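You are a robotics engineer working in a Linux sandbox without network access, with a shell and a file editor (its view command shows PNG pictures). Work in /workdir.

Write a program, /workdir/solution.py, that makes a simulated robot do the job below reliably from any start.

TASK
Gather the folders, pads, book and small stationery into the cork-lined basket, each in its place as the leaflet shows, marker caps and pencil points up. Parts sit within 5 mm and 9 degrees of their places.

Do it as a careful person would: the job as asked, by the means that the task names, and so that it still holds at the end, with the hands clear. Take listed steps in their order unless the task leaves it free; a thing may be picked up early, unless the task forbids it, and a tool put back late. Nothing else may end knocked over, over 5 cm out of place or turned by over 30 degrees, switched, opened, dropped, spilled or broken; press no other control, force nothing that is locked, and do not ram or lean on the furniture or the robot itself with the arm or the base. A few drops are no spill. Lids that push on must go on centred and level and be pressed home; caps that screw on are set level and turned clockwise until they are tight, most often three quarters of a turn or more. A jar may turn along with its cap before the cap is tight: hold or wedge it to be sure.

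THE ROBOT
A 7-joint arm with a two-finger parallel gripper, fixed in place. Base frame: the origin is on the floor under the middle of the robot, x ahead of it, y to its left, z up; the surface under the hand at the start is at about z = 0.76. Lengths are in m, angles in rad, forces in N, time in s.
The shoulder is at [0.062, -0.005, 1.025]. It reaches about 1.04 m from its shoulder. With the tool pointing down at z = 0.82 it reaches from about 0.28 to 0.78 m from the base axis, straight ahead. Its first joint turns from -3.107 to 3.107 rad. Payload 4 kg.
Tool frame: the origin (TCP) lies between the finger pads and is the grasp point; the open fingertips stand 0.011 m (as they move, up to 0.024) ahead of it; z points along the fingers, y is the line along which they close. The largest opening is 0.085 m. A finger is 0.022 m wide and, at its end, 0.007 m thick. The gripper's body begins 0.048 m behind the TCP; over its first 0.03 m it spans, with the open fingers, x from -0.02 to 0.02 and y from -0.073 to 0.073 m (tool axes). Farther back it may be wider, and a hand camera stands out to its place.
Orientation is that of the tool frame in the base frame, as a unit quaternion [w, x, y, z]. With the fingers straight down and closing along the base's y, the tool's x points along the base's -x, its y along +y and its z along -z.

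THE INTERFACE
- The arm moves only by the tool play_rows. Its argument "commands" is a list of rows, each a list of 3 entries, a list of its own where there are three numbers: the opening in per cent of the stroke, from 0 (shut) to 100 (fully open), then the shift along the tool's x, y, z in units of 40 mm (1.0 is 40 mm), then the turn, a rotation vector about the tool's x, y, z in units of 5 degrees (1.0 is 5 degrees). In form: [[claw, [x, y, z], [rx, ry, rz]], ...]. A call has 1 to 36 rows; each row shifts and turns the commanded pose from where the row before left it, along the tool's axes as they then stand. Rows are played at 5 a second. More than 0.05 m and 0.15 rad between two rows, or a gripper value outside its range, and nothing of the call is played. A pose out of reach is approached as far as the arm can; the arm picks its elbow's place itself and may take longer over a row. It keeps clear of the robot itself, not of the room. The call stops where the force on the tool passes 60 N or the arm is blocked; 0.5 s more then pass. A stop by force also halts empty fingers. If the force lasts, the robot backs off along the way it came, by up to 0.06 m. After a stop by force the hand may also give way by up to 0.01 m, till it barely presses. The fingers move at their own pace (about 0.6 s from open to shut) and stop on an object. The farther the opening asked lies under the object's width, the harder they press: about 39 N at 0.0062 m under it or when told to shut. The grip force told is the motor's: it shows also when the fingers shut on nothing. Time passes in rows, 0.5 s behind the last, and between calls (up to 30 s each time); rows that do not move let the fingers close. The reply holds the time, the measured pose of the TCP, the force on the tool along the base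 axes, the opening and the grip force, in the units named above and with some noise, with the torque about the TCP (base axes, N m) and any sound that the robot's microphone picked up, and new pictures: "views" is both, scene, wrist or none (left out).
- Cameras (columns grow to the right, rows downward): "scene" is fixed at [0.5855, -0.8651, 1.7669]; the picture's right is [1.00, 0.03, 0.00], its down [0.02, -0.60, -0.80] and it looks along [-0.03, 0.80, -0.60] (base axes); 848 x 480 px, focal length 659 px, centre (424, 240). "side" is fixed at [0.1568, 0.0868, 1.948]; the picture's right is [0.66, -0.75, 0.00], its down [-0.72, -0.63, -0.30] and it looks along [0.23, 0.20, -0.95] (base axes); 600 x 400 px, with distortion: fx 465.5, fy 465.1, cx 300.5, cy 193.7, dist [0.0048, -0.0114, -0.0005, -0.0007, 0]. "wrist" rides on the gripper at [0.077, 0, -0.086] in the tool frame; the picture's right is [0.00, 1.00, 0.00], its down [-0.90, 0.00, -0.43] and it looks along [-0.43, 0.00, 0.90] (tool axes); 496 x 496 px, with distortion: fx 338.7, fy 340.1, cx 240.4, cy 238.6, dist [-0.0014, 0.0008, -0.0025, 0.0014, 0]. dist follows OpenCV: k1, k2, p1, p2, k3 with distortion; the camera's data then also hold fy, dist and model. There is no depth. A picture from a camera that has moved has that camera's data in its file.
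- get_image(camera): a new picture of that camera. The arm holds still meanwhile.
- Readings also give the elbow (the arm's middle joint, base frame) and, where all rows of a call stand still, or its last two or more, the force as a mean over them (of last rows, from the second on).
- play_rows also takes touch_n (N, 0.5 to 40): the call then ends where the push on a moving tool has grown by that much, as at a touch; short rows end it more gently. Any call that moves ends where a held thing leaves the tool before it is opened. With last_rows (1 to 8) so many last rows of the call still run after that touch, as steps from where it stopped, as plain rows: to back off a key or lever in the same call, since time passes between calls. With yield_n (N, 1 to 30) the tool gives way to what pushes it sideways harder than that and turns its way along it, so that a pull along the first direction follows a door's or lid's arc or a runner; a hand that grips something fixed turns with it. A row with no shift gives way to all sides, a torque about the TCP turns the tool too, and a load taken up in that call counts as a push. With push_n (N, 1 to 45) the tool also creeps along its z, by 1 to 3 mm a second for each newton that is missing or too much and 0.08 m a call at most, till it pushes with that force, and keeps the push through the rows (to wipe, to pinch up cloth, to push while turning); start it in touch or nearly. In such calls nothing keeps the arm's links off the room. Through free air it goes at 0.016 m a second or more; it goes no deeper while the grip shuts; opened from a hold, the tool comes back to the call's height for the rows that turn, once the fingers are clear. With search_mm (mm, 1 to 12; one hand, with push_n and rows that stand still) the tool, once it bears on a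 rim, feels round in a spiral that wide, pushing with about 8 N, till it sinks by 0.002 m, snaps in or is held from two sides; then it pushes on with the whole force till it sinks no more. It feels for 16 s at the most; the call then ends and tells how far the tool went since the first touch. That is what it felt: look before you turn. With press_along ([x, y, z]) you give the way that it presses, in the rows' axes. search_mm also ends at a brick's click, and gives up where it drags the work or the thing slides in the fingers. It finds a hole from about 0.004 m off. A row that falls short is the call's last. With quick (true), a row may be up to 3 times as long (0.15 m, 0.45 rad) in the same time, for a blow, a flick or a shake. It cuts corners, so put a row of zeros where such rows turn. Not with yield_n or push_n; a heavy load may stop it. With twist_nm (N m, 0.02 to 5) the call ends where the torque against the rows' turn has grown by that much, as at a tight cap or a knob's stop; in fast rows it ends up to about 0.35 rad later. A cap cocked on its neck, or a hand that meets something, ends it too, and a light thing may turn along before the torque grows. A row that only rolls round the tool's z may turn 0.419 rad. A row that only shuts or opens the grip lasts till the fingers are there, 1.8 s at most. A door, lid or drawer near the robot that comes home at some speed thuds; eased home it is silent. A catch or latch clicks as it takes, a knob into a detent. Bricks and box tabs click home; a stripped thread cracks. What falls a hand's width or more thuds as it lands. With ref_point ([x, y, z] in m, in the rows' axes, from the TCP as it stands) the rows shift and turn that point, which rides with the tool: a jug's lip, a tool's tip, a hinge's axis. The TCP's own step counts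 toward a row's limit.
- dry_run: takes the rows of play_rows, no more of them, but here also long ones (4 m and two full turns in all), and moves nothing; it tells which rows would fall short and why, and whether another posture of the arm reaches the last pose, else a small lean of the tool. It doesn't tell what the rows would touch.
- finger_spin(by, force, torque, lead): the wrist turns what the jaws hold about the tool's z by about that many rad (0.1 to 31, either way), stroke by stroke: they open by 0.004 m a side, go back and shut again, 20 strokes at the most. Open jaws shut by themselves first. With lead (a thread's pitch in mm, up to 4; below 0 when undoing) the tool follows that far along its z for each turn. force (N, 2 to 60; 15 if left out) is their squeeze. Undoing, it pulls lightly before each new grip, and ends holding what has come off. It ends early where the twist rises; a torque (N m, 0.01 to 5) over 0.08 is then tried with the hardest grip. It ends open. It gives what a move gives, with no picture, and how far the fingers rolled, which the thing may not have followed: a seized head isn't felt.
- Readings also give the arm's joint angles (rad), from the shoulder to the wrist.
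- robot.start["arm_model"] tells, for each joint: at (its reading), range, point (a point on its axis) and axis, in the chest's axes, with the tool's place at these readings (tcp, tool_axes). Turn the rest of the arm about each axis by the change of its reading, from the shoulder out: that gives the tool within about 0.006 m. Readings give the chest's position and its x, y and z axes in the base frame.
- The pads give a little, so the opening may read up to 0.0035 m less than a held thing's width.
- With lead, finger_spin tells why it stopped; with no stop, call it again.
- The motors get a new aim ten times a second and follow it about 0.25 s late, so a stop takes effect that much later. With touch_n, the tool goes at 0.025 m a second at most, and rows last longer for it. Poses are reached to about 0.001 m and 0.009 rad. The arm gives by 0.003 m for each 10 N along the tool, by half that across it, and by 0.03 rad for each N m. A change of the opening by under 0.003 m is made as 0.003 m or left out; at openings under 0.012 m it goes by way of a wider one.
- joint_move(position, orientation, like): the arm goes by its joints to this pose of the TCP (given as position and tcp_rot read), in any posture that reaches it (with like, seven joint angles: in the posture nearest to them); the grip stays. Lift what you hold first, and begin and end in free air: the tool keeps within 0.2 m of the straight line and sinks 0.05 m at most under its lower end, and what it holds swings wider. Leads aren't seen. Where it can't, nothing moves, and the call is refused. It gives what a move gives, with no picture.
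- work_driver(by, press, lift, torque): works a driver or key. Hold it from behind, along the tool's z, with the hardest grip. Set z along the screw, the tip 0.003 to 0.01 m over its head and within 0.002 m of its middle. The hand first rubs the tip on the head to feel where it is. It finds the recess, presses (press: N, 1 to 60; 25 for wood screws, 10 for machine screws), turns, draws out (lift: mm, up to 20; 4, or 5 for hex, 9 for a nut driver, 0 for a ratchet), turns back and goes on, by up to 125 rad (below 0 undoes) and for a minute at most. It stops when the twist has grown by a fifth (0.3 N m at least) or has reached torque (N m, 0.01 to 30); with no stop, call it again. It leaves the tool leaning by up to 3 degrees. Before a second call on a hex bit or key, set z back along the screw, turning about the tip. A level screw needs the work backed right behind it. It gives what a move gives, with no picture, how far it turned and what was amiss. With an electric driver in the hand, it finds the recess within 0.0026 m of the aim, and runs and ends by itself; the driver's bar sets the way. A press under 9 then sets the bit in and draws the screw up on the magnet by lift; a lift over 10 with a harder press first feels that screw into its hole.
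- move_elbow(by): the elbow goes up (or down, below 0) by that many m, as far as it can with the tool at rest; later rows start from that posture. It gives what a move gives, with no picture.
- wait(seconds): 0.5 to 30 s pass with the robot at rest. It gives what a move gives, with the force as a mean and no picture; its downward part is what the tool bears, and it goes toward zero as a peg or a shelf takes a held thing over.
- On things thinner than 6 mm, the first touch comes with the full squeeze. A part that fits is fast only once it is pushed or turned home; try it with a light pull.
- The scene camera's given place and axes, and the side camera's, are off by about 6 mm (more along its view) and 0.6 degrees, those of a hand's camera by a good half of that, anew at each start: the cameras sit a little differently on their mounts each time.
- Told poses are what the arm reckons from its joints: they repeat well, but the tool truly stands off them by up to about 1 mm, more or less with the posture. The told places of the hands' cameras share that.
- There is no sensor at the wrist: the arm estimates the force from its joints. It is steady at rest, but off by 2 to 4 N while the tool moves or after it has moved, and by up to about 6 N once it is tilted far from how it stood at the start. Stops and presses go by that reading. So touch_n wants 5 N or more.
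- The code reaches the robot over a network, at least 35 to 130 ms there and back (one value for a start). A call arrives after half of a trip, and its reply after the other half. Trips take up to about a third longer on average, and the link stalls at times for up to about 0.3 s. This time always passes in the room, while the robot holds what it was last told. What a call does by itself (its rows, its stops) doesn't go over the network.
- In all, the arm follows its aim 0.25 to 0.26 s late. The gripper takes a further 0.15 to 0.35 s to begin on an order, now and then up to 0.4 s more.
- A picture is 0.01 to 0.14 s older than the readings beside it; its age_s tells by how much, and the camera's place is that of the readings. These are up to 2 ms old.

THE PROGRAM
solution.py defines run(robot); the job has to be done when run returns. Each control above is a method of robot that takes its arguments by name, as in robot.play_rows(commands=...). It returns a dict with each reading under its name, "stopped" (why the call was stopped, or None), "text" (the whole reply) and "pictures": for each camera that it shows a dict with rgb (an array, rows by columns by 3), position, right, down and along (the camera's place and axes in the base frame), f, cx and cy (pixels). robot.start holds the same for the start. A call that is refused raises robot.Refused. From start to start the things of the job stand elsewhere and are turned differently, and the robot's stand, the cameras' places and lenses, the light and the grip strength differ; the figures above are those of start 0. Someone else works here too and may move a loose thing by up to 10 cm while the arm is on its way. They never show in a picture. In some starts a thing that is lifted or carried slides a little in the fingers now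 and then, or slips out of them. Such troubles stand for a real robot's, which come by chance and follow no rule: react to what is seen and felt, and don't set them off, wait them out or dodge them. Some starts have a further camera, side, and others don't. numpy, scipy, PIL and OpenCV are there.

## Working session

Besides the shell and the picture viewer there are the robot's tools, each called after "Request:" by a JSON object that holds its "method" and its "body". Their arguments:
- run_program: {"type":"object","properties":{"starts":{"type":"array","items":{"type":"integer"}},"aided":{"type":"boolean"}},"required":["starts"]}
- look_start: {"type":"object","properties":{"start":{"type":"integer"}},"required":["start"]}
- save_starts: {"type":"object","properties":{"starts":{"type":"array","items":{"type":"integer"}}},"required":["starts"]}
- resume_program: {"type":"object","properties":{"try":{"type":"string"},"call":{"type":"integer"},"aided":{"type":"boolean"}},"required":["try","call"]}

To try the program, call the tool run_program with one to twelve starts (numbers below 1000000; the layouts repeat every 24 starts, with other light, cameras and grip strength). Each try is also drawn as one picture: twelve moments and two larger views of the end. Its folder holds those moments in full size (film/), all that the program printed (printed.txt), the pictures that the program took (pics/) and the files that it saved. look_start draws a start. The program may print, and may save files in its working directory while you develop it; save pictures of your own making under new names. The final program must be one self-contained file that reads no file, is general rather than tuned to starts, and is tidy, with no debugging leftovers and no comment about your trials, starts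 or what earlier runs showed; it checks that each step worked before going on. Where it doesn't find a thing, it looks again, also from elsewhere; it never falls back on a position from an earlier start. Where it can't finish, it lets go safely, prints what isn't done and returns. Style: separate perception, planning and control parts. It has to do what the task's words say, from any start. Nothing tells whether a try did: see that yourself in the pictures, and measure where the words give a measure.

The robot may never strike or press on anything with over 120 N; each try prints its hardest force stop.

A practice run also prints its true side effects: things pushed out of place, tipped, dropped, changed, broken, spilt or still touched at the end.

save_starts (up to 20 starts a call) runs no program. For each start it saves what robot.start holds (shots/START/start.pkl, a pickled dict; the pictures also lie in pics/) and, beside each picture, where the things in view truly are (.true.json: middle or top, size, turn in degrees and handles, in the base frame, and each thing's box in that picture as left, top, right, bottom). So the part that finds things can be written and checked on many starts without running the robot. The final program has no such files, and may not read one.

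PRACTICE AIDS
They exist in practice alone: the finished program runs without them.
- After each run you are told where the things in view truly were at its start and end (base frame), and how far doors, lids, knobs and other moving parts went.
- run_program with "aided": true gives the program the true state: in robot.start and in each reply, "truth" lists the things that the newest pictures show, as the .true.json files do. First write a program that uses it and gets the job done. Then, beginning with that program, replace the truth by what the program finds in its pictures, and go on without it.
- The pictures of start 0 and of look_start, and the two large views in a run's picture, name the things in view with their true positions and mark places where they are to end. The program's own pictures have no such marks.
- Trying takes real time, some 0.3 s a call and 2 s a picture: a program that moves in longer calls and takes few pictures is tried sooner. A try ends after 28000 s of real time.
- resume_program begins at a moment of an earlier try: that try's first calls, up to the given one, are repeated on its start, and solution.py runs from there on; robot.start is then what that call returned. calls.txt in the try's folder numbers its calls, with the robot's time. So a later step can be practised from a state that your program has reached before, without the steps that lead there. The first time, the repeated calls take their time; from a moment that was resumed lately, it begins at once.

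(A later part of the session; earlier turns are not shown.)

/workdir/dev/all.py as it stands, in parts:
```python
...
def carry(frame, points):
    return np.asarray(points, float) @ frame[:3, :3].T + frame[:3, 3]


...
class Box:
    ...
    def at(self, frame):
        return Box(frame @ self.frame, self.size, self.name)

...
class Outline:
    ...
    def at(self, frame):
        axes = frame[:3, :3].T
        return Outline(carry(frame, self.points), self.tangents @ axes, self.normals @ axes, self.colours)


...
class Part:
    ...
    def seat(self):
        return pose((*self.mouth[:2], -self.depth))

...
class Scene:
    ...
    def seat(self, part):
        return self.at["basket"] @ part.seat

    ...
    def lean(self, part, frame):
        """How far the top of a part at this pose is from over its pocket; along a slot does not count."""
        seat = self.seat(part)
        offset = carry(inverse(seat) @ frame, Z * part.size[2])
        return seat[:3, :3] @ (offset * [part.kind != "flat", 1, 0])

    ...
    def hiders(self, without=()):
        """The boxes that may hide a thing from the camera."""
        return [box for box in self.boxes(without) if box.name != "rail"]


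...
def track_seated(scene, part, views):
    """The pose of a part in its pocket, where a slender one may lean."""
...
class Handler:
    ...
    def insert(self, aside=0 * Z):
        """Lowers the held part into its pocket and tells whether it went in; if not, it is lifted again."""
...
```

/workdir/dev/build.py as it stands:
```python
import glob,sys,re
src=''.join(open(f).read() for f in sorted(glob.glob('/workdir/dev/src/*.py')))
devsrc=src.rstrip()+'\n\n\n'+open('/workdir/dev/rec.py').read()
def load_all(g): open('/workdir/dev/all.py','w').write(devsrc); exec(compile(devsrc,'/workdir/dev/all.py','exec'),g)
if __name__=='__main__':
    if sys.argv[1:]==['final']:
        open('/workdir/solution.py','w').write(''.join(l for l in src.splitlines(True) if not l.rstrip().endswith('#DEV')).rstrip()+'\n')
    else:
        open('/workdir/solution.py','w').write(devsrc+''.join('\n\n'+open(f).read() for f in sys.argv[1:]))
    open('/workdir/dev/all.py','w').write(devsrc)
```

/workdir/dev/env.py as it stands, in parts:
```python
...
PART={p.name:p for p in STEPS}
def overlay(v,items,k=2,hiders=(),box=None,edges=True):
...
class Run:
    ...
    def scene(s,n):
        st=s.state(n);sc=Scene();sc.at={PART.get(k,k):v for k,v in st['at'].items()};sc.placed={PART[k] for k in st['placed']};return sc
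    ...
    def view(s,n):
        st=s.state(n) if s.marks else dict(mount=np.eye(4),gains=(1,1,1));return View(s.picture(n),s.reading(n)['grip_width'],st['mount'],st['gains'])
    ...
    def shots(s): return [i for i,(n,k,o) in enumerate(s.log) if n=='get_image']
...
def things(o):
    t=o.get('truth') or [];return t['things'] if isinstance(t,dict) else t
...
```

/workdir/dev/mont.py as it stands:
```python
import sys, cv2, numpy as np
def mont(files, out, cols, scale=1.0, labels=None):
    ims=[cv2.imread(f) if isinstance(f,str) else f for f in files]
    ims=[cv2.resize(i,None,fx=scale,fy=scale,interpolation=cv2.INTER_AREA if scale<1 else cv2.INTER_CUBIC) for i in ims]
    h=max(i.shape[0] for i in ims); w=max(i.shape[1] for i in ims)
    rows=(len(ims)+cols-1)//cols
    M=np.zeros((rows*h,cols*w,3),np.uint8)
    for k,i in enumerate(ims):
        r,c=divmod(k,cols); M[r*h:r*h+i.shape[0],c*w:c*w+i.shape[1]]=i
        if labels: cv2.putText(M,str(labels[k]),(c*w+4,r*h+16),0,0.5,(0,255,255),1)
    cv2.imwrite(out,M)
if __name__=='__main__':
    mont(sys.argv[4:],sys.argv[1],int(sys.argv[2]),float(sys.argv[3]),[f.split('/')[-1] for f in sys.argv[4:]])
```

```bash
cd /workdir && cat dev/src/h_handler.py dev/src/i_job.py
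```

```text
class Handler:
    """Takes the parts up and sets them down, checking each step."""

    NEAR = 0.035  # from where the last look is taken before a grasp

    def __init__(self, pilot, scout):
        self.pilot, self.scout = pilot, scout
        self.arm, self.planner, self.scene = pilot.arm, pilot.planner, scout.scene
        self.plan = None

    def fetch(self, part, sure):
        """Takes a part up. When it has only just been found, a poor sight of it is no reason to stop."""
        if not any(self.approach(part, sure) for _ in range(3)):
            raise Trouble("it does not stay where it is seen")
        tool = self.scene.at[part] @ self.plan.take.tool
        if self.arm.feel([(tool, 3 * MM)]) or not self.arm.grip(self.plan.grasp.width):
            self.arm.set_opening(self.plan.grasp.wide)
            self.arm.glide([tool @ pose(-Z * STAND_OFF)], Arm.GENTLE)
            raise Trouble("the fingers did not get hold of it")
        trace("grip", width=self.arm.opening * 1000, want=self.plan.grasp.width * 1000)  #DEV
        self.pilot.load, self.pilot.hold = part, inverse(self.plan.grasp.tool)
        fault("lift", self, part)  #DEV
        self.arm.glide([shifted(tool, Z * self.plan.take.lift)], Arm.GENTLE)

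    def approach(self, part, sure):
        """Brings the open hand close to a part, looking on the way. Tells whether the plan still stands."""
        arm, scene = self.arm, self.scene
        self.plan = plan = self.planner.choose(part, arm.aim, arm.joints, arm.opening)
        if plan is None:
            raise Trouble("there is no way to take it")
        trace("plan", cost=plan.cost, final=plan.spot.final, short=(plan.spot.frame[2, 3] + part.depth) * 1000, lean=np.degrees(np.arccos(min(1, plan.spot.frame[2, 2]))))  #DEV
        stand_off = scene.at[part] @ plan.take.tool @ pose(-Z * STAND_OFF)
        self.pilot.go(stand_off, plan.grasp.wide)
        for near in (False, True):
            blocked = near and arm.feel([(scene.at[part] @ plan.take.tool @ pose(-Z * self.NEAR), 6 * MM)])
            found = track_part(scene, part, [self.pilot.look()])
            trace("near" if near else "track", fit=found, was=scene.at[part])  #DEV
            seen = found.holds(0.33)
            moved = seen and max(np.divide(gap(found.frame, scene.at[part]), (8 * MM, 8 * DEG))) > 1
            if blocked or (not sure and (not seen or (moved and part.holder))):
                arm.glide([stand_off], Arm.GENTLE)
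                raise Trouble("it is not where it was")
            if seen:
                scene.at[part] = found.frame
            if moved:
                arm.glide([stand_off], Arm.GENTLE)
                return False
        arm.glide([scene.at[part] @ plan.take.tool @ pose(-Z * self.NEAR)], Arm.GENTLE)
        return True

    def hover(self):
        return self.planner.hover(self.plan.spot, self.pilot.hold)

    def deliver(self, part):
        """Takes the held part to the planned spot and lets it go there."""
        if not self.plan.spot.final:
            self.set_down(part)
            return
        self.bring(part)
        for _ in range(3 if part.kind == "flat" else 0):
            if self.insert():
                break
            self.square_up(part)
        else:
            if not any(self.insert(aside) for aside in self.feelers(part)):
                raise Trouble("it does not go into its pocket")
        self.let_go()
        self.scene.put_in(part)

    def bring(self, part):
        """Brings the held part over its pocket, looking out for the basket on the way."""
        for sure in (False, True):
            self.pilot.go_over(self.hover())
            if self.scout.sees_basket() or sure:
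                self.pilot.lower(self.hover())
                if self.scout.sees_basket() or sure:
                    return
            trace("NOTE basket doubted")  #DEV
            self.scout.find_basket_again()
            self.choose_spot(part, seatings(part))

    def choose_spot(self, part, spots):
        spot = self.planner.best_spot(self.plan.grasp, spots, self.planner.obstacles(without=[part]))
        if spot is None:
            raise Trouble("there is no way to set it down")
        self.plan.spot = spot

    def feelers(self, part):
        """Offsets at which to try a pocket; most lie along the pads, where the part may have slid."""
        across = unit(self.hover()[:3, 1] * [1, 1, 0])
        along = np.cross(across, Z)
        steps = [(0, 0), (2, 0), (-2, 0), (0, 1.5), (0, -1.5), (4.5, 0), (-4.5, 0)]
        return [(a * along + b * across) * MM for a, b in steps[:1 if part.kind == "flat" else None]]

    def insert(self, aside=0 * Z):
        """Lowers the held part into its pocket and tells whether it went in; if not, it is lifted again."""
        arm, over = self.arm, shifted(self.hover(), aside)
        depth = self.plan.spot.rise - HOVER - 0.3 * MM

        def sunk_by(length):
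            return shifted(over, -Z * (HOVER + length))

        def sunk():
            return over[2, 3] - HOVER - arm.tool[2, 3]

        arm.glide([over], Arm.GENTLE)
        fault("insert", self, self.pilot.load)  #DEV
        stopped = arm.feel([(sunk_by(-5 * MM), 3 * MM), (sunk_by(3 * MM), MM), (sunk_by(depth), 2 * MM)])
        if stopped and 8 * MM < sunk() < depth - 3 * MM:
            arm.shift(Z * 1.5 * MM)
            stopped = arm.feel([(sunk_by(depth), 1.5 * MM)])
        trace("insert", aside=aside * 1000, sunk=sunk() * 1000, of=depth * 1000, stopped=stopped)  #DEV
        if stopped and sunk() < max(3 * MM, depth - 0.012):
            arm.glide([over], Arm.GENTLE)
            return False
        return True

    def square_up(self, part):
        """Stands a folder or pad that has turned in the fingers on the cork before its slot, and takes it afresh."""
        arm, pilot = self.arm, self.pilot
        standing = self.scene.at["basket"] @ pose((part.mouth[0], part.mouth[1] - part.mouth[3] / 2 - 8 * MM, 0))
        plan = next(self.planner.plans(part, standing, sighting_grasps(part, self.plan.grasp), seatings(part)), None)
        if plan is None:
            raise Trouble("it does not go into its slot")
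        tool = standing @ inverse(pilot.hold)
        arm.shift(Z * 0.015)
        arm.glide([shifted(tool, Z * (HOVER + 0.015))], Arm.GENTLE)
        arm.feel([(shifted(tool, Z * HOVER), 3 * MM), (tool, 1.5 * MM)], 2 * TOUCH)
        trace("stand", short=(arm.tool[2, 3] - tool[2, 3]) * 1000)  #DEV
        arm.set_opening(plan.grasp.ajar)
        arm.glide([shifted(tool, Z * 0.5 * MM), standing @ plan.grasp.tool], Arm.GENTLE)
        if not arm.grip(plan.grasp.width):
            raise Trouble("the fingers did not get hold of it")
        pilot.load = None
        slide = slide_of(part, pilot.look(), standing)
        trace("NOTE squared", slide=slide * 1000)  #DEV
        pilot.load, pilot.hold, self.plan = part, inverse(plan.grasp.tool) @ pose(X * slide), plan
        arm.shift(Z * HOVER)

    def set_down(self, part):
        """Puts the held part down at the planned spot outside the basket."""
        over = self.hover()
        self.pilot.go(over)
        self.arm.feel([(shifted(over, -Z * self.plan.spot.rise), 1.5 * MM)], 6)
        self.let_go()
        self.scene.at[part] = self.scene.at["basket"] @ self.plan.spot.frame

    def put_aside(self, part):
        self.choose_spot(part, self.planner.parkings(part))
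        self.set_down(part)

    def let_go(self):
        self.arm.set_opening(self.plan.grasp.ajar)
        self.pilot.load = self.pilot.hold = None
        self.arm.back_off(RETREAT)

    def note_drop(self, part):
        """After a slip: notes where the part should have come down, and takes the hand away."""
        scene, fallen = self.scene, self.arm.tool @ self.pilot.hold
        if np.linalg.norm((fallen - scene.at[part])[:2, 3]) > 0.03:
            scene.at[part] = shifted(fallen, Z * (TABLE - Boxes(part.bodies).lowest(fallen)))
        self.let_go()

    def abandon(self, part):
        """Frees the hand of a part that cannot be stowed: on a clear spot, or else straight down."""
        try:
            self.put_aside(part)
        except Trouble:
            if self.arm.holding:
                self.arm.feel([(shifted(self.arm.aim, Z * (TABLE - self.arm.aim[2, 3])), 3 * MM)], 6)
            if self.pilot.load:
                self.note_drop(part)

    def straighten(self, part):
        """Sets a leaning part upright by drawing its top along under the shut fingertips."""
        arm, touch = self.arm, self.planner.nudge(part)
        if touch is None:
            raise Trouble("there is no way to set it upright")
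        self.pilot.go(shifted(touch, Z * 0.025), 0)
        met = arm.feel([(shifted(touch, Z * 7 * MM), 4 * MM), (shifted(touch, -Z * 4 * MM), 0.7 * MM)], 6)
        trace("NOTE nudge", part=part.name, met=met, at=(arm.tool[2, 3] - touch[2, 3]) * 1000)  #DEV
        arm.shift(-self.scene.lean(part, self.scene.at[part]) - Z * 0.5 * MM, Arm.CREEP)
        arm.shift(Z * 6 * MM, Arm.CREEP)
        arm.shift(Z * 0.025)


# ======================================================================================
# The job
# ======================================================================================


def neighbours(part):
    """The part, and the folders and pads that the fingers may brush as they let it go."""
    return [other for other in STEPS
            if other is part or (other.kind == part.kind == "flat" and abs(other.mouth[1] - part.mouth[1]) < 0.035)]


class Job:
    """Stows the parts in the leaflet's order and sees to it that they stay as they should."""

    ATTEMPTS = 6

    def __init__(self, robot):
        self.arm, self.scene = Arm(robot), Scene()
        self.pilot = Pilot(self.arm, Planner(self.arm.kinematics, self.scene))
        self.scout = Scout(self.pilot, self.scene)
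        self.handler = Handler(self.pilot, self.scout)
        self.troubles = {}  # for each part that is amiss, what went wrong last

    def run(self):
        self.explore()
        for part in STEPS:
            self.stow(part)
        for _ in range(3):
            trace("==== review", job=self)  #DEV
            for part in [part for part in STEPS if part not in self.scene.placed]:
                self.stow(part)
            if self.review(STEPS, self.scout.overview()):
                break
        trace("==== end", job=self)  #DEV
        self.pilot.view_of(self.scene.at["basket"][:3, 3], 0.5)

    def explore(self):
        scene = self.scene
        self.arm.shift(Z * max(0.01, TABLE + 0.39 - self.arm.aim[2, 3]), Arm.STEADY)
        self.scout.find_basket()
        self.scout.survey(["rack", "pen rest", "leaflet"] + [part for part in STEPS if part.kind == "small"])
        if "rack" not in scene.at:
            raise Trouble("the rack was not found")
        scene.ground = Delaunay([frame[:2, 3] for frame in scene.at.values()])

    def stow(self, part):
        """Gets one part into its pocket, mending what goes wrong on the way."""
        for _ in range(self.ATTEMPTS):
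            trace("==== " + part.name, job=self)  #DEV
            try:
                sure = (part in self.troubles or part not in self.scene.at) and self.recover(part)
                self.troubles.pop(part, None)
                if part not in self.scene.placed:
                    if not self.pilot.load:
                        self.handler.fetch(part, sure)
                    self.handler.deliver(part)
                if part in self.scene.placed:
                    self.review(neighbours(part), [self.pilot.look()], straighten=part.kind == "flat")
                if part in self.scene.placed:
                    return
            except Trouble as trouble:
                trace("TROUBLE", why=trouble)  #DEV
                self.arm.robot.get_image(camera="scene")  #DEV
                self.troubles[part] = trouble
        if self.pilot.load:
            self.handler.abandon(part)

    def recover(self, part):
        """Gets back to a known state after trouble. Tells whether the part has just been found."""
        if self.pilot.load and not self.arm.holding:
            self.handler.note_drop(part)
        if not self.pilot.load:
            self.scout.find_again(part)
            return True
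        if self.scout.find_basket_again() > 3 * MM or part.kind == "flat":
            self.handler.choose_spot(part, seatings(part))
        else:
            self.handler.put_aside(part)
        return False

    def review(self, parts, views, straighten=True):
        """Checks those of the parts that are in the basket, more closely where the views leave a doubt.

        Tells whether all was well without the hand's doing anything.
        """
        scene, well = self.scene, len(self.scene.placed) == len(STEPS)
        for part in [part for part in parts if part in scene.placed]:
            self.troubles.pop(part, None)
            found = track_seated(scene, part, views)
            trace("seated", fit=found, part=part.name, lean=scene.at["basket"][:3, :3].T @ scene.lean(part, found.frame) * 1000)  #DEV
            if not found.holds(0.5) or (straighten and scene.leans(part, found.frame, 0.7)):
                try:
                    well &= self.settle(part, straighten)
                except Trouble as trouble:
                    trace("TROUBLE", why=trouble)  #DEV
                    self.troubles[part], well = trouble, False
        return well

    def settle(self, part, straighten):
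        """Makes sure that a part is in its pocket and sets it upright. Tells whether it needed nothing."""
        for nudges in range(4):
            if not self.scout.inspect(part):
                self.scene.placed.remove(part)
                raise Trouble("it is not seen in its pocket")
            if not (straighten and self.scene.leans(part, self.scene.at[part])):
                return nudges == 0
            self.handler.straighten(part)
        raise Trouble("it does not stay upright")

    def report(self):
        for part in STEPS:
            if part not in self.scene.placed or part in self.troubles:
                print(f"Not done: the {part.name} ({self.troubles.get(part, 'its turn did not come')}).")


def run(robot):
    robot = Recorder(robot)  #DEV
    job = Job(robot)
    try:
        job.run()
    except Trouble as trouble:
        print(f"Stopped: {trouble}.")
    finally:  #DEV
        robot.save()  #DEV
    job.report()
```

```bash
cd /workdir && cat dev/rec.py dev/env.py dev/sum.py dev/show.py dev/final.py dev/edit.py
```

```text
import pickle as _pickle, time as _time, copy as _copy, traceback as _tb
_T0=_time.time();_LOG=[];_LINES=[];_SNAP={}
class Recorder:
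    def __init__(s,r): s._r=r; s.start=r.start; s.Refused=r.Refused; _LOG.clear();_LINES.clear();_SNAP.clear();_LOG.append(('start',{},s.strip(r.start)))
    def strip(s,o):
        o=dict(o)
        if o.get('pictures'): o['pictures']={k:dict(v,rgb=cv2.imencode('.png',np.asarray(v['rgb']))[1]) for k,v in o['pictures'].items()}
        return o
    def __getattr__(s,n):
        f=getattr(s._r,n)
        def g(**k):
            try: o=f(**k)
            except s.Refused as e: _LOG.append((n,k,{'refused':str(e)}));trace('REFUSED',why=str(e));raise
            _LOG.append((n,k,s.strip(o)))
            if o.get('stopped'): trace('STOP',call=n,why=o['stopped'][:70],force=np.array(o['wrist_force']))
            return o
        return g
    def save(s):
        _pickle.dump(_LOG,open('rec.pkl','wb'));_pickle.dump(_SNAP,open('snap.pkl','wb'));open('trace.txt','w').write('\n'.join(_LINES)+'\n')
def _nm(k): return k if isinstance(k,str) else k.name
def trace(label,job=None,fit=None,was=None,**kw):
    n=len(_LOG)-1;t='%4d %s'%(n,label)
    if job is not None:
        _SNAP[n]=dict(at={_nm(k):v.copy() for k,v in job.scene.at.items()},placed=[p.name for p in job.scene.placed],mount=job.pilot.mount,gains=job.pilot.gains,claw=job.arm.claw,label=label)
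        t+=' t=%.0f wall %.0f cpu %.0f'%(job.arm.reading['time'],_time.time()-_T0,_time.process_time())
    if fit is not None:
        _SNAP[(n,label)]=(fit.frame,was)
        t+=' sup %.2f n %d'%(fit.support,fit.count)
        if was is not None:
            d=inverse(was)@fit.frame;t+=' d %s r %s'%(' '.join('%.1f'%x for x in d[:3,3]*1000),' '.join('%.1f'%x for x in np.degrees(rotvec(d))))
    for k,v in kw.items(): t+=' %s %s'%(k,' '.join('%.1f'%x for x in np.ravel(v)) if isinstance(v,(float,np.ndarray)) else str(v)[:70])
    _LINES.append(t)

FAULTS={}
def fault(where,h,part):
    f=FAULTS.get((where,part.name))
    if f: FAULTS[where,part.name]=f[1:];trace('NOTE fault '+where);f[0](h,part)
import sys,pickle,json,time; sys.path.insert(0,'/workdir/dev')
import build; build.load_all(globals())
from geo import load,bgr,start
from mont import mont
np.set_printoptions(suppress=True,precision=4,linewidth=170)
def rec(run): return pickle.load(open(f'/workdir/runs/{run}/rec.pkl','rb'))
def campose(c): return pose(c['position'],Rotation.from_matrix(np.array([c['right'],c['down'],c['along']]).T).as_matrix())
def toolpose(o):
    w,x,y,z=o['tcp_rot'];return pose(o['position'],Rotation.from_quat([x,y,z,w]).as_matrix())
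def pics(run):
    out=[];last=None
    for n,k,o in rec(run):
        if 'position' in o: last=o
        if n!='start' and 'wrist' in (o.get('pictures') or {}): out.append((o['pictures']['wrist'],last))
    return out
PART={p.name:p for p in STEPS}
def overlay(v,items,k=2,hiders=(),box=None,edges=True):
    im=cv2.resize(np.uint8(255*np.clip(v.rgb[:,:,::-1]/255,0,1)**0.8),None,fx=k,fy=k,interpolation=cv2.INTER_CUBIC)
    for sh,fr in items:
        o=visible_outline(v,sh,fr,hiders)
        if not len(o.points): continue
        for x,y in v.project(carry(fr,o.points)): cv2.circle(im,(int(round((x+.5)*k-.5)),int(round((y+.5)*k-.5))),1,(255,0,255),-1)
    if box is not None:
        x,y=np.clip(v.project(np.array(box[0])),box[1],496-box[1]).astype(int)*k;r=box[1]*k;im=im[y-r:y+r,x-r:x+r]
    return im
def truth(run):
    t=rec(run)[0][2]['truth']; return t['things'] if isinstance(t,dict) else t
def worst(hand,boxes,tool):
    r=[(Boxes([h]).gap_to(Boxes([b]),tool),h.name,b.name) for b in boxes if Boxes(hand).gap_to(Boxes([b]),tool)<0.03 for h in hand]
    g=min(r) if r else (.03,'','');return '%.1f %s/%s'%(g[0]*1000,g[1],g[2])
def scene_upto(s,name):
    S=pickle.load(open('/workdir/dev/scenes.pkl','rb'));k=Kinematics(start(s));sc=Scene();sc.at={PART.get(n,n):f for n,f in S[s].items()};P=Planner(k,sc);P.surveyed=True
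    for p in STEPS:
        if p.name==name: return k,sc,P,p
        sc.at[p]=sc.seat(p);sc.placed.add(p)
import glob,os
def rundir(r): return sorted(glob.glob(f'/workdir/runs/{r}*'))[0] if not os.path.isdir(f'/workdir/runs/{r}') else f'/workdir/runs/{r}'
class Run:
    def __init__(s,r):
        s.d=rundir(r);s.log=pickle.load(open(s.d+'/rec.pkl','rb'));s.snap=pickle.load(open(s.d+'/snap.pkl','rb'));s.marks=sorted(k for k in s.snap if isinstance(k,int))
    def state(s,n): return s.snap[max([m for m in s.marks if m<n] or s.marks[:1])]
    def part(s,n): return PART.get(s.state(n)['label'][5:])
    def scene(s,n):
        st=s.state(n);sc=Scene();sc.at={PART.get(k,k):v for k,v in st['at'].items()};sc.placed={PART[k] for k in st['placed']};return sc
    def reading(s,n): return next(o for _,_,o in s.log[n::-1] if 'grip_width' in o)
    def picture(s,n,cam='wrist'):
        p=dict(s.log[n][2]['pictures'][cam]);p['rgb']=cv2.imdecode(p['rgb'],1);return p
    def view(s,n):
        st=s.state(n) if s.marks else dict(mount=np.eye(4),gains=(1,1,1));return View(s.picture(n),s.reading(n)['grip_width'],st['mount'],st['gains'])
    def fits(s,n): return {k[1]:v for k,v in s.snap.items() if isinstance(k,tuple) and k[0]==n}
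    def shots(s): return [i for i,(n,k,o) in enumerate(s.log) if n=='get_image']
    def planner(s,n):  # ground set below
        P=Planner(Kinematics(s.log[0][2]),s.scene(n));P.scene.ground=Delaunay([f[:2,3] for f in s.snap[s.marks[0]]["at"].values()]);return P
def things(o):
    t=o.get('truth') or [];return t['things'] if isinstance(t,dict) else t
def nearest(o,point):
    T=things(o)
    return min(T,key=lambda t:np.linalg.norm(np.array(t['centre'])-point)) if T else None
import sys,glob,re
# sum.py run : the unusual lines of each trace
for d in sorted(glob.glob(f'/workdir/runs/{sys.argv[1]}*'),key=lambda d:int(d.split('start')[1])):
    try: L=open(d+'/trace.txt').read().splitlines()
    except FileNotFoundError: print(d,'no trace');continue
    print('#',d.split('/')[-1],[l for l in L if '====' in l][-1:]);part='';shown=0;last=None
    for i,l in enumerate(L):
        if '====' in l: part=l.split('==== ')[1].split(' t=')[0]
        odd=any(k in l for k in ('TROUBLE','REFUSED','reach why','NOTE')) or ('STOP' in l and 'as much as' not in l) or ('insert' in l and 'True' in l)
        if odd and shown<int(sys.argv[2] if len(sys.argv)>2 else 6):
            shown+=1
            if 'TROUBLE' in l and i-1!=last: print('     ',L[i-1][:110])
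            print('  ',part,'|',re.sub(r' force \S+ \S+ \S+','',l)[:120]);last=i
from env import *
# show.py run n[:x,y,r] ... : pictures with the traced fits
R=Run(sys.argv[1]);ims=[]
for a in sys.argv[2:]:
    bare=a.endswith('b');a=a.rstrip('b')
    n=int(a.split(':')[0]);n=min(R.shots(),key=lambda m:abs(m-n));v=R.view(n);p=R.part(n)
    items=[] if bare else [(BASKET if l=='basket' else PART[l].shape if l in PART else p.shape,f[0]) for l,f in R.fits(n).items() if l in PART or l in('basket','held','track','seated')]
    if ':' in a:
        x,y,r=map(int,a.split(':')[1].split(','));k=int(np.ceil(248/r));im=overlay(v,items,k)[max(0,y-r)*k:(y+r)*k,max(0,x-r)*k:(x+r)*k];im=cv2.resize(im,(496,496),interpolation=cv2.INTER_AREA)
    else: im=overlay(v,items,1)
    im=np.ascontiguousarray(im);cv2.putText(im,str(n),(4,16),0,.6,(0,255,255),2);ims.append(im)
mont(ims,'/workdir/dev/a.png',min(3,len(ims)),1.0 if len(ims)<=6 else 0.85)
from env import *
# final.py runs: end truth against the seats (basket pose from the program's last estimate), from rec (aided)
for d in sorted(sum([glob.glob(f'/workdir/runs/{a}*') for a in sys.argv[1:]],[]),key=lambda d:int(d.split('start')[1])):
    R=Run(d.split('/')[-1]);n=len(R.log)-1;sc=R.scene(n+1);B=sc.at['basket'];out=[];seen={}
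    for c,k,o in R.log[::-1]:
        for p in sc.placed:
            if p in seen: continue
            g=carry(B@p.seat,Z*p.size[2]/2);ts=[t for t in things(o) if np.linalg.norm(np.array(t['centre'])-g)<.018 and abs(t['size'][0]-p.size[0])<.004 or abs(max(t['size'])-p.size[2])<.003 and p.kind=='pen' and np.linalg.norm(np.array(t['centre'])-g)<.018]
            if ts: seen[p]=(B[:3,:3].T@(ts[0]['centre']-g)*1000,ts[0].get('tilt'))
    for p in STEPS:
        if p in seen:
            e,t=seen[p]
            if p.name=='grey charger': e[2]-=9.5
            if np.linalg.norm(e)>3.2 or t>1: out.append('%s (%.0f %.0f %.0f) t%d'%(p.name,*e,t))
        elif p in sc.placed and p.name not in('teal charger','glue stick','pink cube','staple box'): out.append(p.name+' ???')
    print(d.split('/')[-1],len(sc.placed),'; '.join(out))
def sub(p,*pairs):
    p='/workdir/dev/src/'+p+'.py';s=open(p).read()
    for a,b in pairs:
        assert a in s,(p,a);s=s.replace(a,b)
    open(p,'w').write(s)
```

```bash
cd /workdir && python3 dev/final.py 011; python3 dev/dist.py 011 | head -40
```

```text
011_start0 19 yellow steno pad (-3 0 1) t0; red notebook (-3 -1 1) t0; red marker (-1 3 2) t2; green marker (-0 -2 2) t2
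011_start1 18 
011_start2 19 manila folder (4 1 0) t0; yellow steno pad (3 1 1) t0
011_start3 18 yellow steno pad (3 1 1) t0; book (2 2 1) t0
011_start4 18 payroll folder (-0 4 -0) t1; blue steno pad (-4 1 -1) t0; grey charger (0 2 -3) t0
011_start5 18 red stapler (-2 -2 -1) t0; grey charger (1 0 -3) t0
011_start6 18 payroll folder (2 2 2) t0; blue steno pad (2 2 2) t0; yellow steno pad (-1 4 2) t0; red notebook (2 2 2) t0; blue marker (2 1 2) t0
011_start7 20 red notebook (-3 -2 1) t0; yellow stapler (-3 -2 1) t0; red stapler (-2 -4 1) t0
011_start8 17 manila folder (1 -5 0) t4; red notebook (3 3 0) t0; book (1 3 0) t0
011_start9 18 blue steno pad (4 -0 1) t0; yellow steno pad (5 1 1) t0; red notebook (3 1 0) t0; book (3 2 0) t0
011_start10 17 payroll folder (2 3 1) t0; yellow steno pad (3 0 2) t0; red notebook (-3 1 1) t0
011_start11 18 yellow stapler (-2 3 -0) t0
# 011_start0
   (565, 'MOVED') pencil 25
   (566, 'MOVED') pencil 85
# 011_start1
# 011_start2
   (35, 'manila folder') +1(p,h46) x-8 z14 t2; +3(j,h239) x-8 z16 t1; +5(p,h71) x-9 z17 t2; +11(j,h196) x-9 z16 t5; +15(p,h62) x-9 z16 t6
   (98, 'blue steno pad') +3(j,h174) x0 z0 t0
   (251, 'black notebook') +3(j,h175) x0 z4 t0
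   (573, 'red stapler') +3(j,h221) x0 z2 t18
   (721, 'MOVED') pencil 26
   (722, 'MOVED') pencil 54
# 011_start3
   (89, 'blue steno pad') +1(p,h45) x-0 z0 t2
   (155, 'black notebook') +1(p,h45) x-0 z1 t6
   (298, 'book') +3(j,h265) x-0 z1 t1
   (451, 'MOVED') stapler 67
   (488, 'red stapler') +3(j,h182) x-1 z1 t17
# 011_start4
# 011_start5
   (39, 'manila folder') +8(p,h65) x-1 z1 t0
   (88, 'blue steno pad') +2(p,h175) x1 z4 t0
   (149, 'black notebook') +6(p,h66) x0 z7 t0
   (249, 'left pencil') +12(p,h88) x-1 z-1 t0
   (586, 'yellow stapler') +2(p,h180) x0 z3 t0
   (610, 'red stapler') +4(j,h146) x1 z3 t29
   (651, 'grey charger') +1(p,h30) x-0 z6 t3; +4(j,h179) x-0 z5 t3
# 011_start6
   (55, 'payroll folder') +3(j,h240) x-1 z5 t0
   (184, 'black notebook') +1(p,h44) x1 z3 t1
# 011_start7
   (34, 'manila folder') +7(p,h61) x0 z1 t0
   (89, 'blue steno pad') +1(p,h45) x1 z0 t4
   (194, 'black notebook') +6(p,h66) x-0 z1 t0
   (235, 'red notebook') +1(p,h45) x-1 z1 t3
   (453, 'red stapler') +3(j,h217) x-2 z-0 t9
   (476, 'teal charger') +1(p,h31) x0 z31 t0
   (499, 'grey charger') +4(j,h180) x1 z-0 t0
# 011_start8
   (79, 'payroll folder') +4(p,h45) x-2 z7 t2
   (139, 'payroll folder') +2(p,h84) x0 z-1 t2
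```

```bash
cd /workdir && for n in 0 1 2 3 4 5 6 7 8 9 10 11; do echo "# $n"; grep -E "(inspect|seated).*pencil" runs/011_start$n/trace.txt | awk '{print $1,$2,$4,$6,$8,"|",$11,$12}' | head -14 | tr '\n' ';'; echo; done
```

```text
# 0
289 seated 0.82 92 left | -4.5 16.2;316 seated 0.65 92 right | -2.1 7.7;551 seated 0.44 98 left | 0.6 10.0;557 inspect 0.50 89 left | 0.2 9.3;573 inspect 0.21 84 left | -8.5 1.4;576 inspect 0.25 114 left | 0.2 1.4;576 seated 0.49 94 right | 0.6 0.7;582 inspect 0.47 82 right | 0.3 -0.5;590 inspect 0.20 84 left | 0.0 1.6;593 inspect 0.24 115 left | -0.3 1.3;609 inspect 0.20 83 left | 0.4 2.0;612 inspect 0.22 114 left | 0.4 2.3;628 inspect 0.20 82 left | 0.1 1.8;631 inspect 0.25 113 left | 0.4 1.4;
# 1
407 seated 0.72 93 left | 5.2 -7.5;430 seated 0.74 96 right | 7.6 -8.6;730 seated 0.46 93 left | 4.2 -8.0;737 inspect 0.37 81 left | 4.0 -7.7;740 inspect 0.40 110 left | 4.2 -7.9;740 seated 0.48 91 right | 5.2 -8.8;747 inspect 0.40 79 right | 5.4 -8.4;750 inspect 0.45 111 right | 5.2 -8.5;756 inspect 0.36 79 left | 4.0 -8.4;759 inspect 0.37 109 left | 4.2 -7.8;776 inspect 0.43 81 left | 3.8 -7.6;779 inspect 0.42 110 left | 3.9 -7.6;796 inspect 0.34 79 left | 4.0 -8.8;799 inspect 0.37 110 left | 4.0 -8.0;
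# 2
431 seated 0.85 95 left | -3.2 3.1;459 seated 0.85 98 right | 5.3 -1.4;699 seated 0.49 95 left | -0.5 1.0;705 inspect 0.52 83 left | -0.4 0.2;705 seated 0.50 89 right | 7.7 -3.2;713 inspect 0.51 79 right | 7.6 -4.2;729 inspect 0.24 81 right | 10.7 -0.0;732 inspect 0.27 110 right | 1.2 1.0;738 inspect 0.26 82 right | 1.8 -0.3;741 inspect 0.27 113 right | 1.9 0.2;757 inspect 0.26 81 right | 12.9 -6.3;760 inspect 0.28 113 right | 1.6 0.2;776 inspect 0.25 82 right | 12.3 -6.4;779 inspect 0.25 116 right | 1.2 0.7;
# 3
342 seated 0.61 105 left | 4.9 -7.6;369 seated 0.66 102 right | -1.5 8.3;610 seated 0.40 98 left | 2.0 3.3;616 inspect 0.36 87 left | 1.0 2.3;619 inspect 0.38 115 left | 1.1 2.3;619 seated 0.44 79 right | 3.8 3.3;624 inspect 0.42 87 right | 1.0 2.0;627 inspect 0.43 115 right | 1.0 2.0;633 inspect 0.35 88 left | 0.9 2.4;636 inspect 0.38 116 left | 1.1 2.3;652 inspect 0.35 87 left | 1.0 2.3;655 inspect 0.37 116 left | 1.2 2.4;671 inspect 0.35 87 left | 1.0 2.2;674 inspect 0.37 115 left | 1.1 2.3;
# 4
303 seated 0.59 96 left | 11.8 -3.7;326 seated 0.72 96 right | 4.1 -1.1;556 seated 0.38 99 left | 10.4 -1.7;564 inspect 0.32 82 left | 10.1 -2.9;567 inspect 0.31 111 left | 10.2 -2.7;567 seated 0.38 102 right | 0.2 -0.4;574 inspect 0.40 83 right | 2.0 0.2;577 inspect 0.43 110 right | 1.9 0.5;583 inspect 0.36 81 left | 10.5 -2.9;586 inspect 0.34 111 left | 10.4 -2.7;603 inspect 0.30 81 left | 10.2 -3.1;606 inspect 0.31 114 left | 10.1 -2.8;623 inspect 0.29 82 left | 10.0 -2.4;626 inspect 0.29 112 left | 10.1 -2.4;
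# 5
264 seated 0.44 97 left | 4.5 -11.1;275 inspect 0.32 78 left | 3.4 -6.8;278 inspect 0.32 109 left | 3.4 -6.8;284 inspect 0.31 78 left | 3.0 -7.2;287 inspect 0.28 107 left | 3.3 -6.9;304 inspect 0.31 78 left | 3.1 -6.8;307 inspect 0.27 108 left | 3.4 -6.8;324 inspect 0.31 77 left | 2.9 -7.3;327 inspect 0.28 105 left | 3.2 -7.0;344 inspect 0.31 79 left | 3.3 -7.1;347 inspect 0.30 106 left | 3.4 -7.0;364 inspect 0.30 79 left | 3.1 -7.0;367 inspect 0.28 108 left | 3.3 -6.7;403 seated 0.45 99 right | 3.1 -8.7;
# 6
353 seated 0.50 98 left | 2.8 -3.4;381 seated 0.44 102 right | 1.5 -5.8;391 inspect 0.29 77 right | 3.5 -12.8;394 inspect 0.30 110 right | 3.3 -13.0;399 inspect 0.25 87 right | 10.2 7.4;402 inspect 0.29 110 right | 3.4 -12.6;417 inspect 0.34 76 right | 3.3 -12.5;420 inspect 0.32 108 right | 3.3 -12.9;435 inspect 0.33 77 right | 4.3 -13.2;438 inspect 0.32 109 right | 3.9 -13.0;453 inspect 0.31 77 right | 4.3 -13.3;456 inspect 0.31 110 right | 3.5 -12.8;471 inspect 0.29 77 right | 4.2 -13.1;474 inspect 0.30 110 right | 3.9 -13.0;
# 7
327 seated 0.73 103 left | -5.7 4.4;350 seated 0.75 103 right | -4.5 3.5;582 seated 0.52 95 left | -1.7 1.0;582 seated 0.52 87 right | -1.5 0.4;
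# 8
383 seated 0.62 103 left | 7.6 -11.4;411 seated 0.60 104 right | 8.8 -13.6;721 seated 0.31 96 left | -0.1 1.8;729 inspect 0.28 88 left | 0.1 2.8;732 inspect 0.30 115 left | 0.1 2.7;732 seated 0.39 94 right | 1.1 0.4;738 inspect 0.44 84 right | 1.0 -0.3;741 inspect 0.47 116 right | 1.1 -0.5;804 inspect 0.34 85 left | 0.4 1.9;807 inspect 0.33 114 left | 0.3 2.0;823 inspect 0.27 89 left | -0.1 2.8;826 inspect 0.30 115 left | -0.1 2.4;842 inspect 0.43 86 left | 0.0 1.3;845 inspect 0.41 115 left | 0.1 1.0;
# 9
243 seated 0.53 97 left | 3.2 2.2;269 seated 0.68 101 right | 5.1 -6.6;494 seated 0.33 97 left | 0.9 1.1;500 inspect 0.29 85 left | 1.2 1.0;503 inspect 0.31 114 left | 1.1 0.8;503 seated 0.40 88 right | 8.4 -7.6;509 inspect 0.34 79 right | 7.9 -7.7;512 inspect 0.34 110 right | 7.9 -8.0;518 inspect 0.30 85 left | 1.6 1.0;521 inspect 0.32 118 left | 1.5 0.8;537 inspect 0.30 86 left | 1.6 1.0;540 inspect 0.32 119 left | 1.5 1.0;556 inspect 0.31 87 left | 0.9 0.9;559 inspect 0.34 119 left | 1.2 1.0;
# 10
366 seated 0.74 95 left | -5.6 4.4;389 seated 0.77 94 right | -1.6 2.2;684 seated 0.52 95 left | -1.2 -0.0;684 seated 0.48 101 right | -1.7 -0.7;691 inspect 0.41 85 right | -1.2 0.3;694 inspect 0.45 113 right | -1.6 -0.2;759 seated 0.51 95 left | -0.9 0.1;759 seated 0.49 101 right | -1.6 -0.7;766 inspect 0.42 88 right | -0.7 0.6;769 inspect 0.45 112 right | -1.3 0.4;834 seated 0.51 95 left | -1.7 -0.1;834 seated 0.50 100 right | -1.9 -1.0;841 inspect 0.45 85 right | -0.6 1.5;844 inspect 0.43 115 right | -1.7 0.1;
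# 11
270 seated 0.64 98 left | 6.1 -3.9;293 seated 0.78 98 right | 0.1 1.2;601 seated 0.34 97 left | 6.9 -4.6;608 inspect 0.26 82 left | 5.0 -3.9;611 inspect 0.26 111 left | 6.4 -5.1;611 seated 0.35 95 right | 4.7 1.2;618 inspect 0.38 82 right | -1.0 -0.3;621 inspect 0.40 115 right | -0.8 -0.6;628 inspect 0.36 83 left | 5.7 -4.1;631 inspect 0.36 110 left | 6.7 -5.1;647 inspect 0.33 83 left | 5.8 -4.2;650 inspect 0.32 112 left | 5.5 -3.7;666 inspect 0.26 82 left | 5.7 -4.5;669 inspect 0.28 111 left | 6.1 -4.8;
```

```bash
cd /workdir && cat > dev/t16.py <<'EOF'
from env import *
# t16 run part n n ... : seated fit overlay
R=Run(sys.argv[1]);p=PART[sys.argv[2]];ns=[int(a) for a in sys.argv[3:]]
sc=R.scene(ns[0]+1);sc.at[p]=sc.seat(p)
vs=[R.view(n) for n in ns];f=track_seated(sc,p,vs);print(f.support,f.count,sc.lean(p,f.frame)*1000)
ims=[]
for v in vs:
    c=carry(f.frame,Z*.11);ims.append(overlay(v,[],4,box=(c,62)));
for v in vs:
    c=carry(f.frame,Z*.11);ims.append(overlay(v,[(p.shape,f.frame)],4,sc.hiders([p]),box=(c,62)))
mont(ims,'/workdir/dev/a.png',len(vs),1.0)
EOF
grep -n "left pencil" runs/011_start5/trace.txt | head -8; python3 - <<'EOF'
import sys; sys.path.insert(0,'/workdir/dev')
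from env import *
R=Run('011_start5');print([s for s in R.shots() if 255<s<290])
EOF
cd dev && python3 t16.py 011_start5 "left pencil" 270 275 278
```

```text
110: 238 ==== left pencil t=558 wall 784 cpu 27
118: 264 seated sup 0.44 n 97 part left pencil lean 4.5 -11.1 0.0
119: 275 inspect sup 0.32 n 78 part left pencil lean 3.4 -6.8 0.0
120: 278 inspect sup 0.32 n 109 part left pencil lean 3.4 -6.8 0.0
122: 278 ==== left pencil t=672 wall 957 cpu 31
123: 284 inspect sup 0.31 n 78 part left pencil lean 3.0 -7.2 0.0
124: 287 inspect sup 0.28 n 107 part left pencil lean 3.3 -6.9 0.0
125: 291 left pencil sup 0.10 n 180 d 131.2 187.7 44.8 r 88.9 13.0 13.1
[257, 259, 264, 271, 275, 278, 280, 284, 287, 289]Traceback (most recent call last):
  File "/workdir/dev/t16.py", line 5, in <module>
    vs=[R.view(n) for n in ns];f=track_seated(sc,p,vs);print(f.support,f.count,sc.lean(p,f.frame)*1000)
        ~~~~~~^^^
  File "/workdir/dev/env.py", line 49, in view
    st=s.state(n) if s.marks else dict(mount=np.eye(4),gains=(1,1,1));return View(s.picture(n),s.reading(n)['grip_width'],st['mount'],st['gains'])
                                                                                  ~~~~~~~~~^^^
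  File "/workdir/dev/env.py", line 47, in picture
    p=dict(s.log[n][2]['pictures'][cam]);p['rgb']=cv2.imdecode(p['rgb'],1);return p
           ~~~~~~~~~~~~~~~~~~~~~~~^^^^^
KeyError: 'wrist'
```

```bash
cd /workdir/dev && python3 t16.py 011_start5 "left pencil" 271 275 278
```

```text
0.3204967703050092 109 [-6.81   -3.3578 -0.0002]
```

View /workdir/dev/a.png

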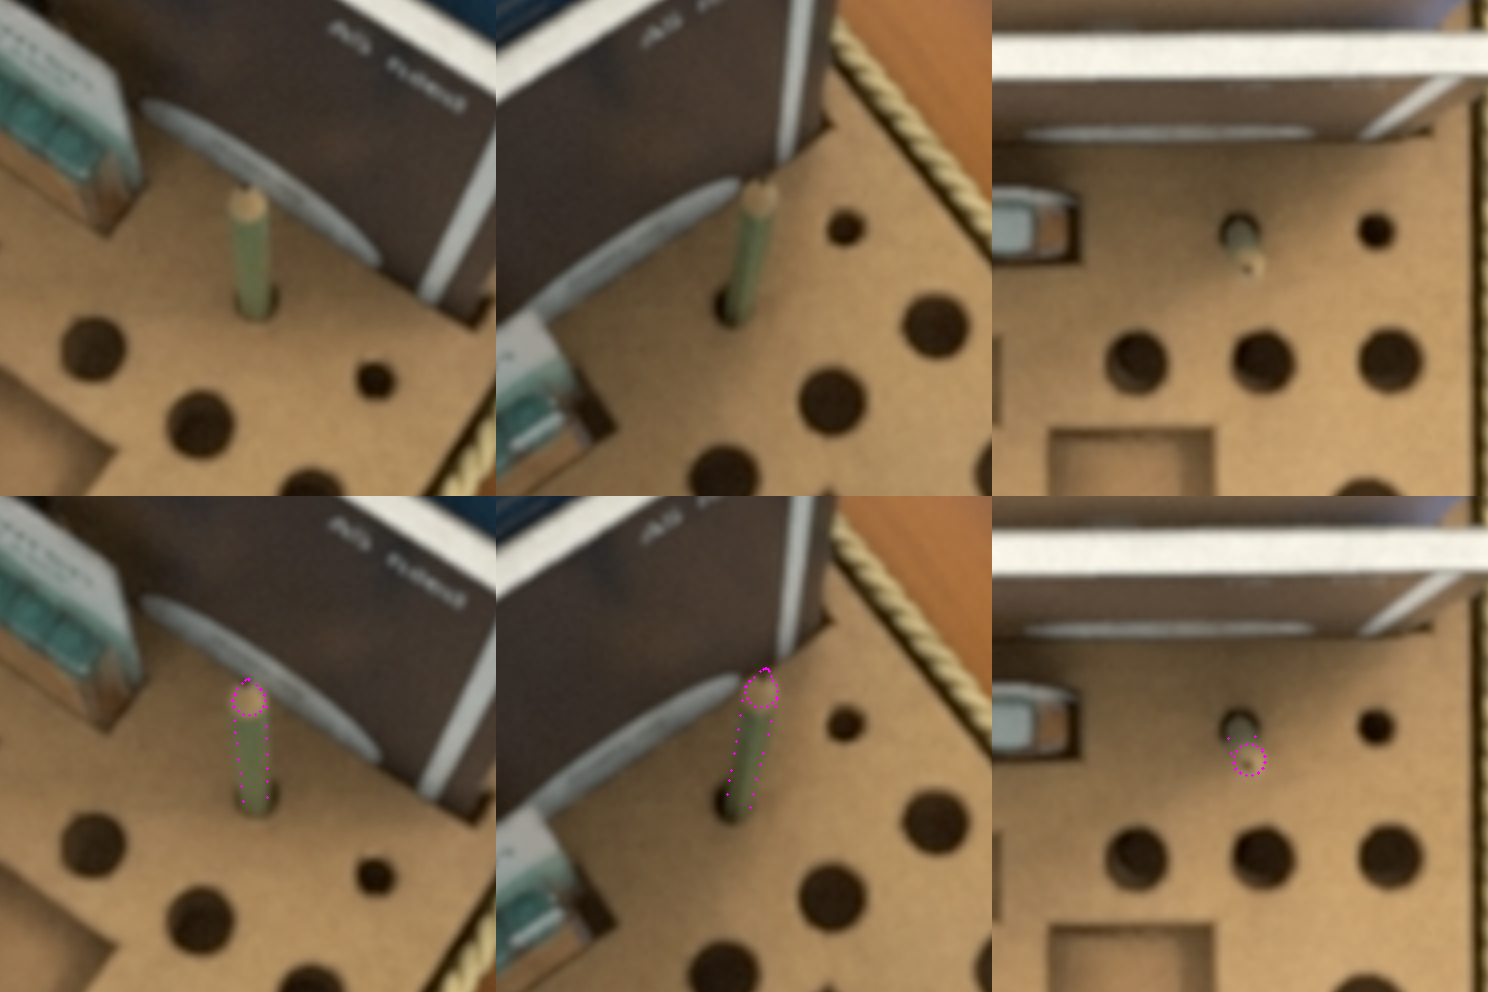

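```bash
cd /workdir && sed -n '/^ 551/,/^ 576/p' runs/011_start0/trace.txt | cut -c1-150 | tail -12; python3 - <<'EOF'
import sys; sys.path.insert(0,'/workdir/dev')
from env import *
for r,a,b,nm in (('011_start0',556,568,'left pencil'),('011_start2',712,724,'right pencil'),('011_start8',0,0,'')):
    if not nm: continue
    R=Run(r);sc=R.scene(a);B=sc.at['basket'];p=PART[nm];g=carry(B@p.seat,Z*p.size[2]/2)
    for n in range(a,b):
        c,k,o=R.log[n]
        ts=[t for t in things(o) if 'pencil' in t['name']]
        t=min(ts,key=lambda t:np.linalg.norm(np.array(t['centre'])-g)) if ts else None
        if 'position' in o: print(n,c,np.round(B[:3,:3].T@(o['position']-g)*1000,1),'w %.1f'%(o['grip_width']*1000),np.round(o['wrist_force'],1),(o['stopped'] or '')[:20],t and (np.round(B[:3,:3].T@(t['centre']-g)*1000,1),t.get('tilt')))
EOF
```

```text
 551 seated sup 0.83 n 171 part blue steno pad lean 0.0 2.0 -0.0
 551 seated sup 0.88 n 163 part yellow steno pad lean 0.0 1.4 -0.0
 551 seated sup 0.75 n 200 part black notebook lean 0.0 1.7 -0.0
 551 seated sup 0.82 n 179 part red notebook lean 0.0 0.6 -0.0
 551 seated sup 0.82 n 61 part battery pack lean 0.1 0.7 -0.0
 551 seated sup 0.83 n 157 part book lean 0.0 0.5 -0.0
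 551 seated sup 0.44 n 98 part left pencil lean 0.6 10.0 -0.0
 557 inspect sup 0.50 n 89 part left pencil lean 0.2 9.3 -0.0
 562 STOP call play_rows why stopped in row 21: the force on the tool changed by as much as was ask force 0.2 0.3 0.3
 562 NOTE nudge part left pencil met True at 0.3
 573 inspect sup 0.21 n 84 part left pencil lean -8.5 1.4 -0.0
 576 inspect sup 0.25 n 114 part left pencil lean 0.2 1.4 -0.0
556 joint_move [-47.1 -66.6 216.9] w 85.3 [ 0.  -0.3 -3. ]  (array([-0.9,  4.6,  2. ]), 3)
558 joint_move [  3.2 -63.7 178. ] w 85.3 [-0.6  2.1 -2.3]  (array([-0.9,  4.6,  2. ]), 3)
559 joint_move [-12.9 -39.1 145.6] w 85.3 [-0.8  1.2  0.7]  (array([-0.9,  4.6,  2. ]), 3)
560 play_rows [-12.6 -38.9 145.1] w 0.0 [-1.6  1.   0.3]  (array([-0.9,  4.6,  2. ]), 3)
561 play_rows [ -0.3   9.3 137. ] w 0.0 [-0.8  1.5 -1.1]  (array([-0.9,  4.6,  2. ]), 3)
562 play_rows [ -0.   10.  111.8] w 0.0 [0.2 0.3 0.3] stopped in row 21: t (array([-0.9,  4.6,  1. ]), 4)
563 play_rows [  0.1   0.5 112. ] w 0.0 [1.2 1.5 3.4]  (array([-0.9, -1. ,  1. ]), 1)
564 play_rows [  0.1  -0.1 117.6] w 0.0 [-0.1  0.8 -0.2]  (array([-0.9, -1. ,  7. ]), 1)
565 play_rows [ -0.3   0.1 142.5] w 0.0 [-1.2  2.2 -2.2]  (array([-0.9, -1. , 32. ]), 1)
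566 joint_move [  9.5 -49.4 161.5] w 0.0 [0.6 0.2 0. ]  (array([39.4, -0.3,  1. ]), 0)
567 joint_move [ 46.  -66.7 216.6] w 0.0 [ 1.   0.  -1.2]  (array([39.4, -0.3,  1. ]), 0)
712 joint_move [-46.8 -67.1 216.4] w 85.1 [ 1.1 -2.3 -1.3]  (array([ 3.8, -2.3,  1.3]), 3)
714 joint_move [ 11.  -68.8 176.9] w 85.1 [-0.3 -2.3 -1.3]  (array([ 3.8, -2.3,  1.3]), 3)
715 joint_move [ -9.1 -51.2 144.4] w 85.1 [ 1.4 -1.4 -0.3]  (array([ 3.8, -2.3,  1.3]), 3)
716 play_rows [ -9.3 -51.2 144.5] w 0.0 [ 1.1 -1.5 -0.5]  (array([ 3.8, -2.3,  1.3]), 3)
717 play_rows [  7.3  -4.5 136.5] w 0.0 [-0.3 -2.  -0.7]  (array([ 3.8, -2.3,  1.3]), 3)
718 play_rows [  7.8  -3.4 111.1] w 0.0 [ 0.8 -1.2  1.4] stopped in row 21: t (array([ 4.5, -1.6,  1.3]), 3)
719 play_rows [ -0.4   0.1 111.4] w 0.0 [ 0.4 -0.8  2.9]  (array([-0.4,  0.6,  0.3]), 0)
720 play_rows [ -0.1   0.3 116.1] w 0.0 [-0.2 -1.7 -0.2]  (array([-0.4,  0.6,  5.3]), 0)
721 play_rows [ -0.3  -0.1 142.1] w 0.0 [ 0.1 -0.8 -0.4]  (array([-0.4,  0.6, 31.3]), 0)
722 joint_move [  9.2 -48.2 159.9] w 0.0 [ 1.   0.8 -0.7]  (array([-40. ,   0.8,   0.3]), 0)
723 joint_move [ 46.1 -66.7 216.2] w 0.0 [1.4 1.  0.1]  (array([-40. ,   0.8,   0.3]), 0)
```

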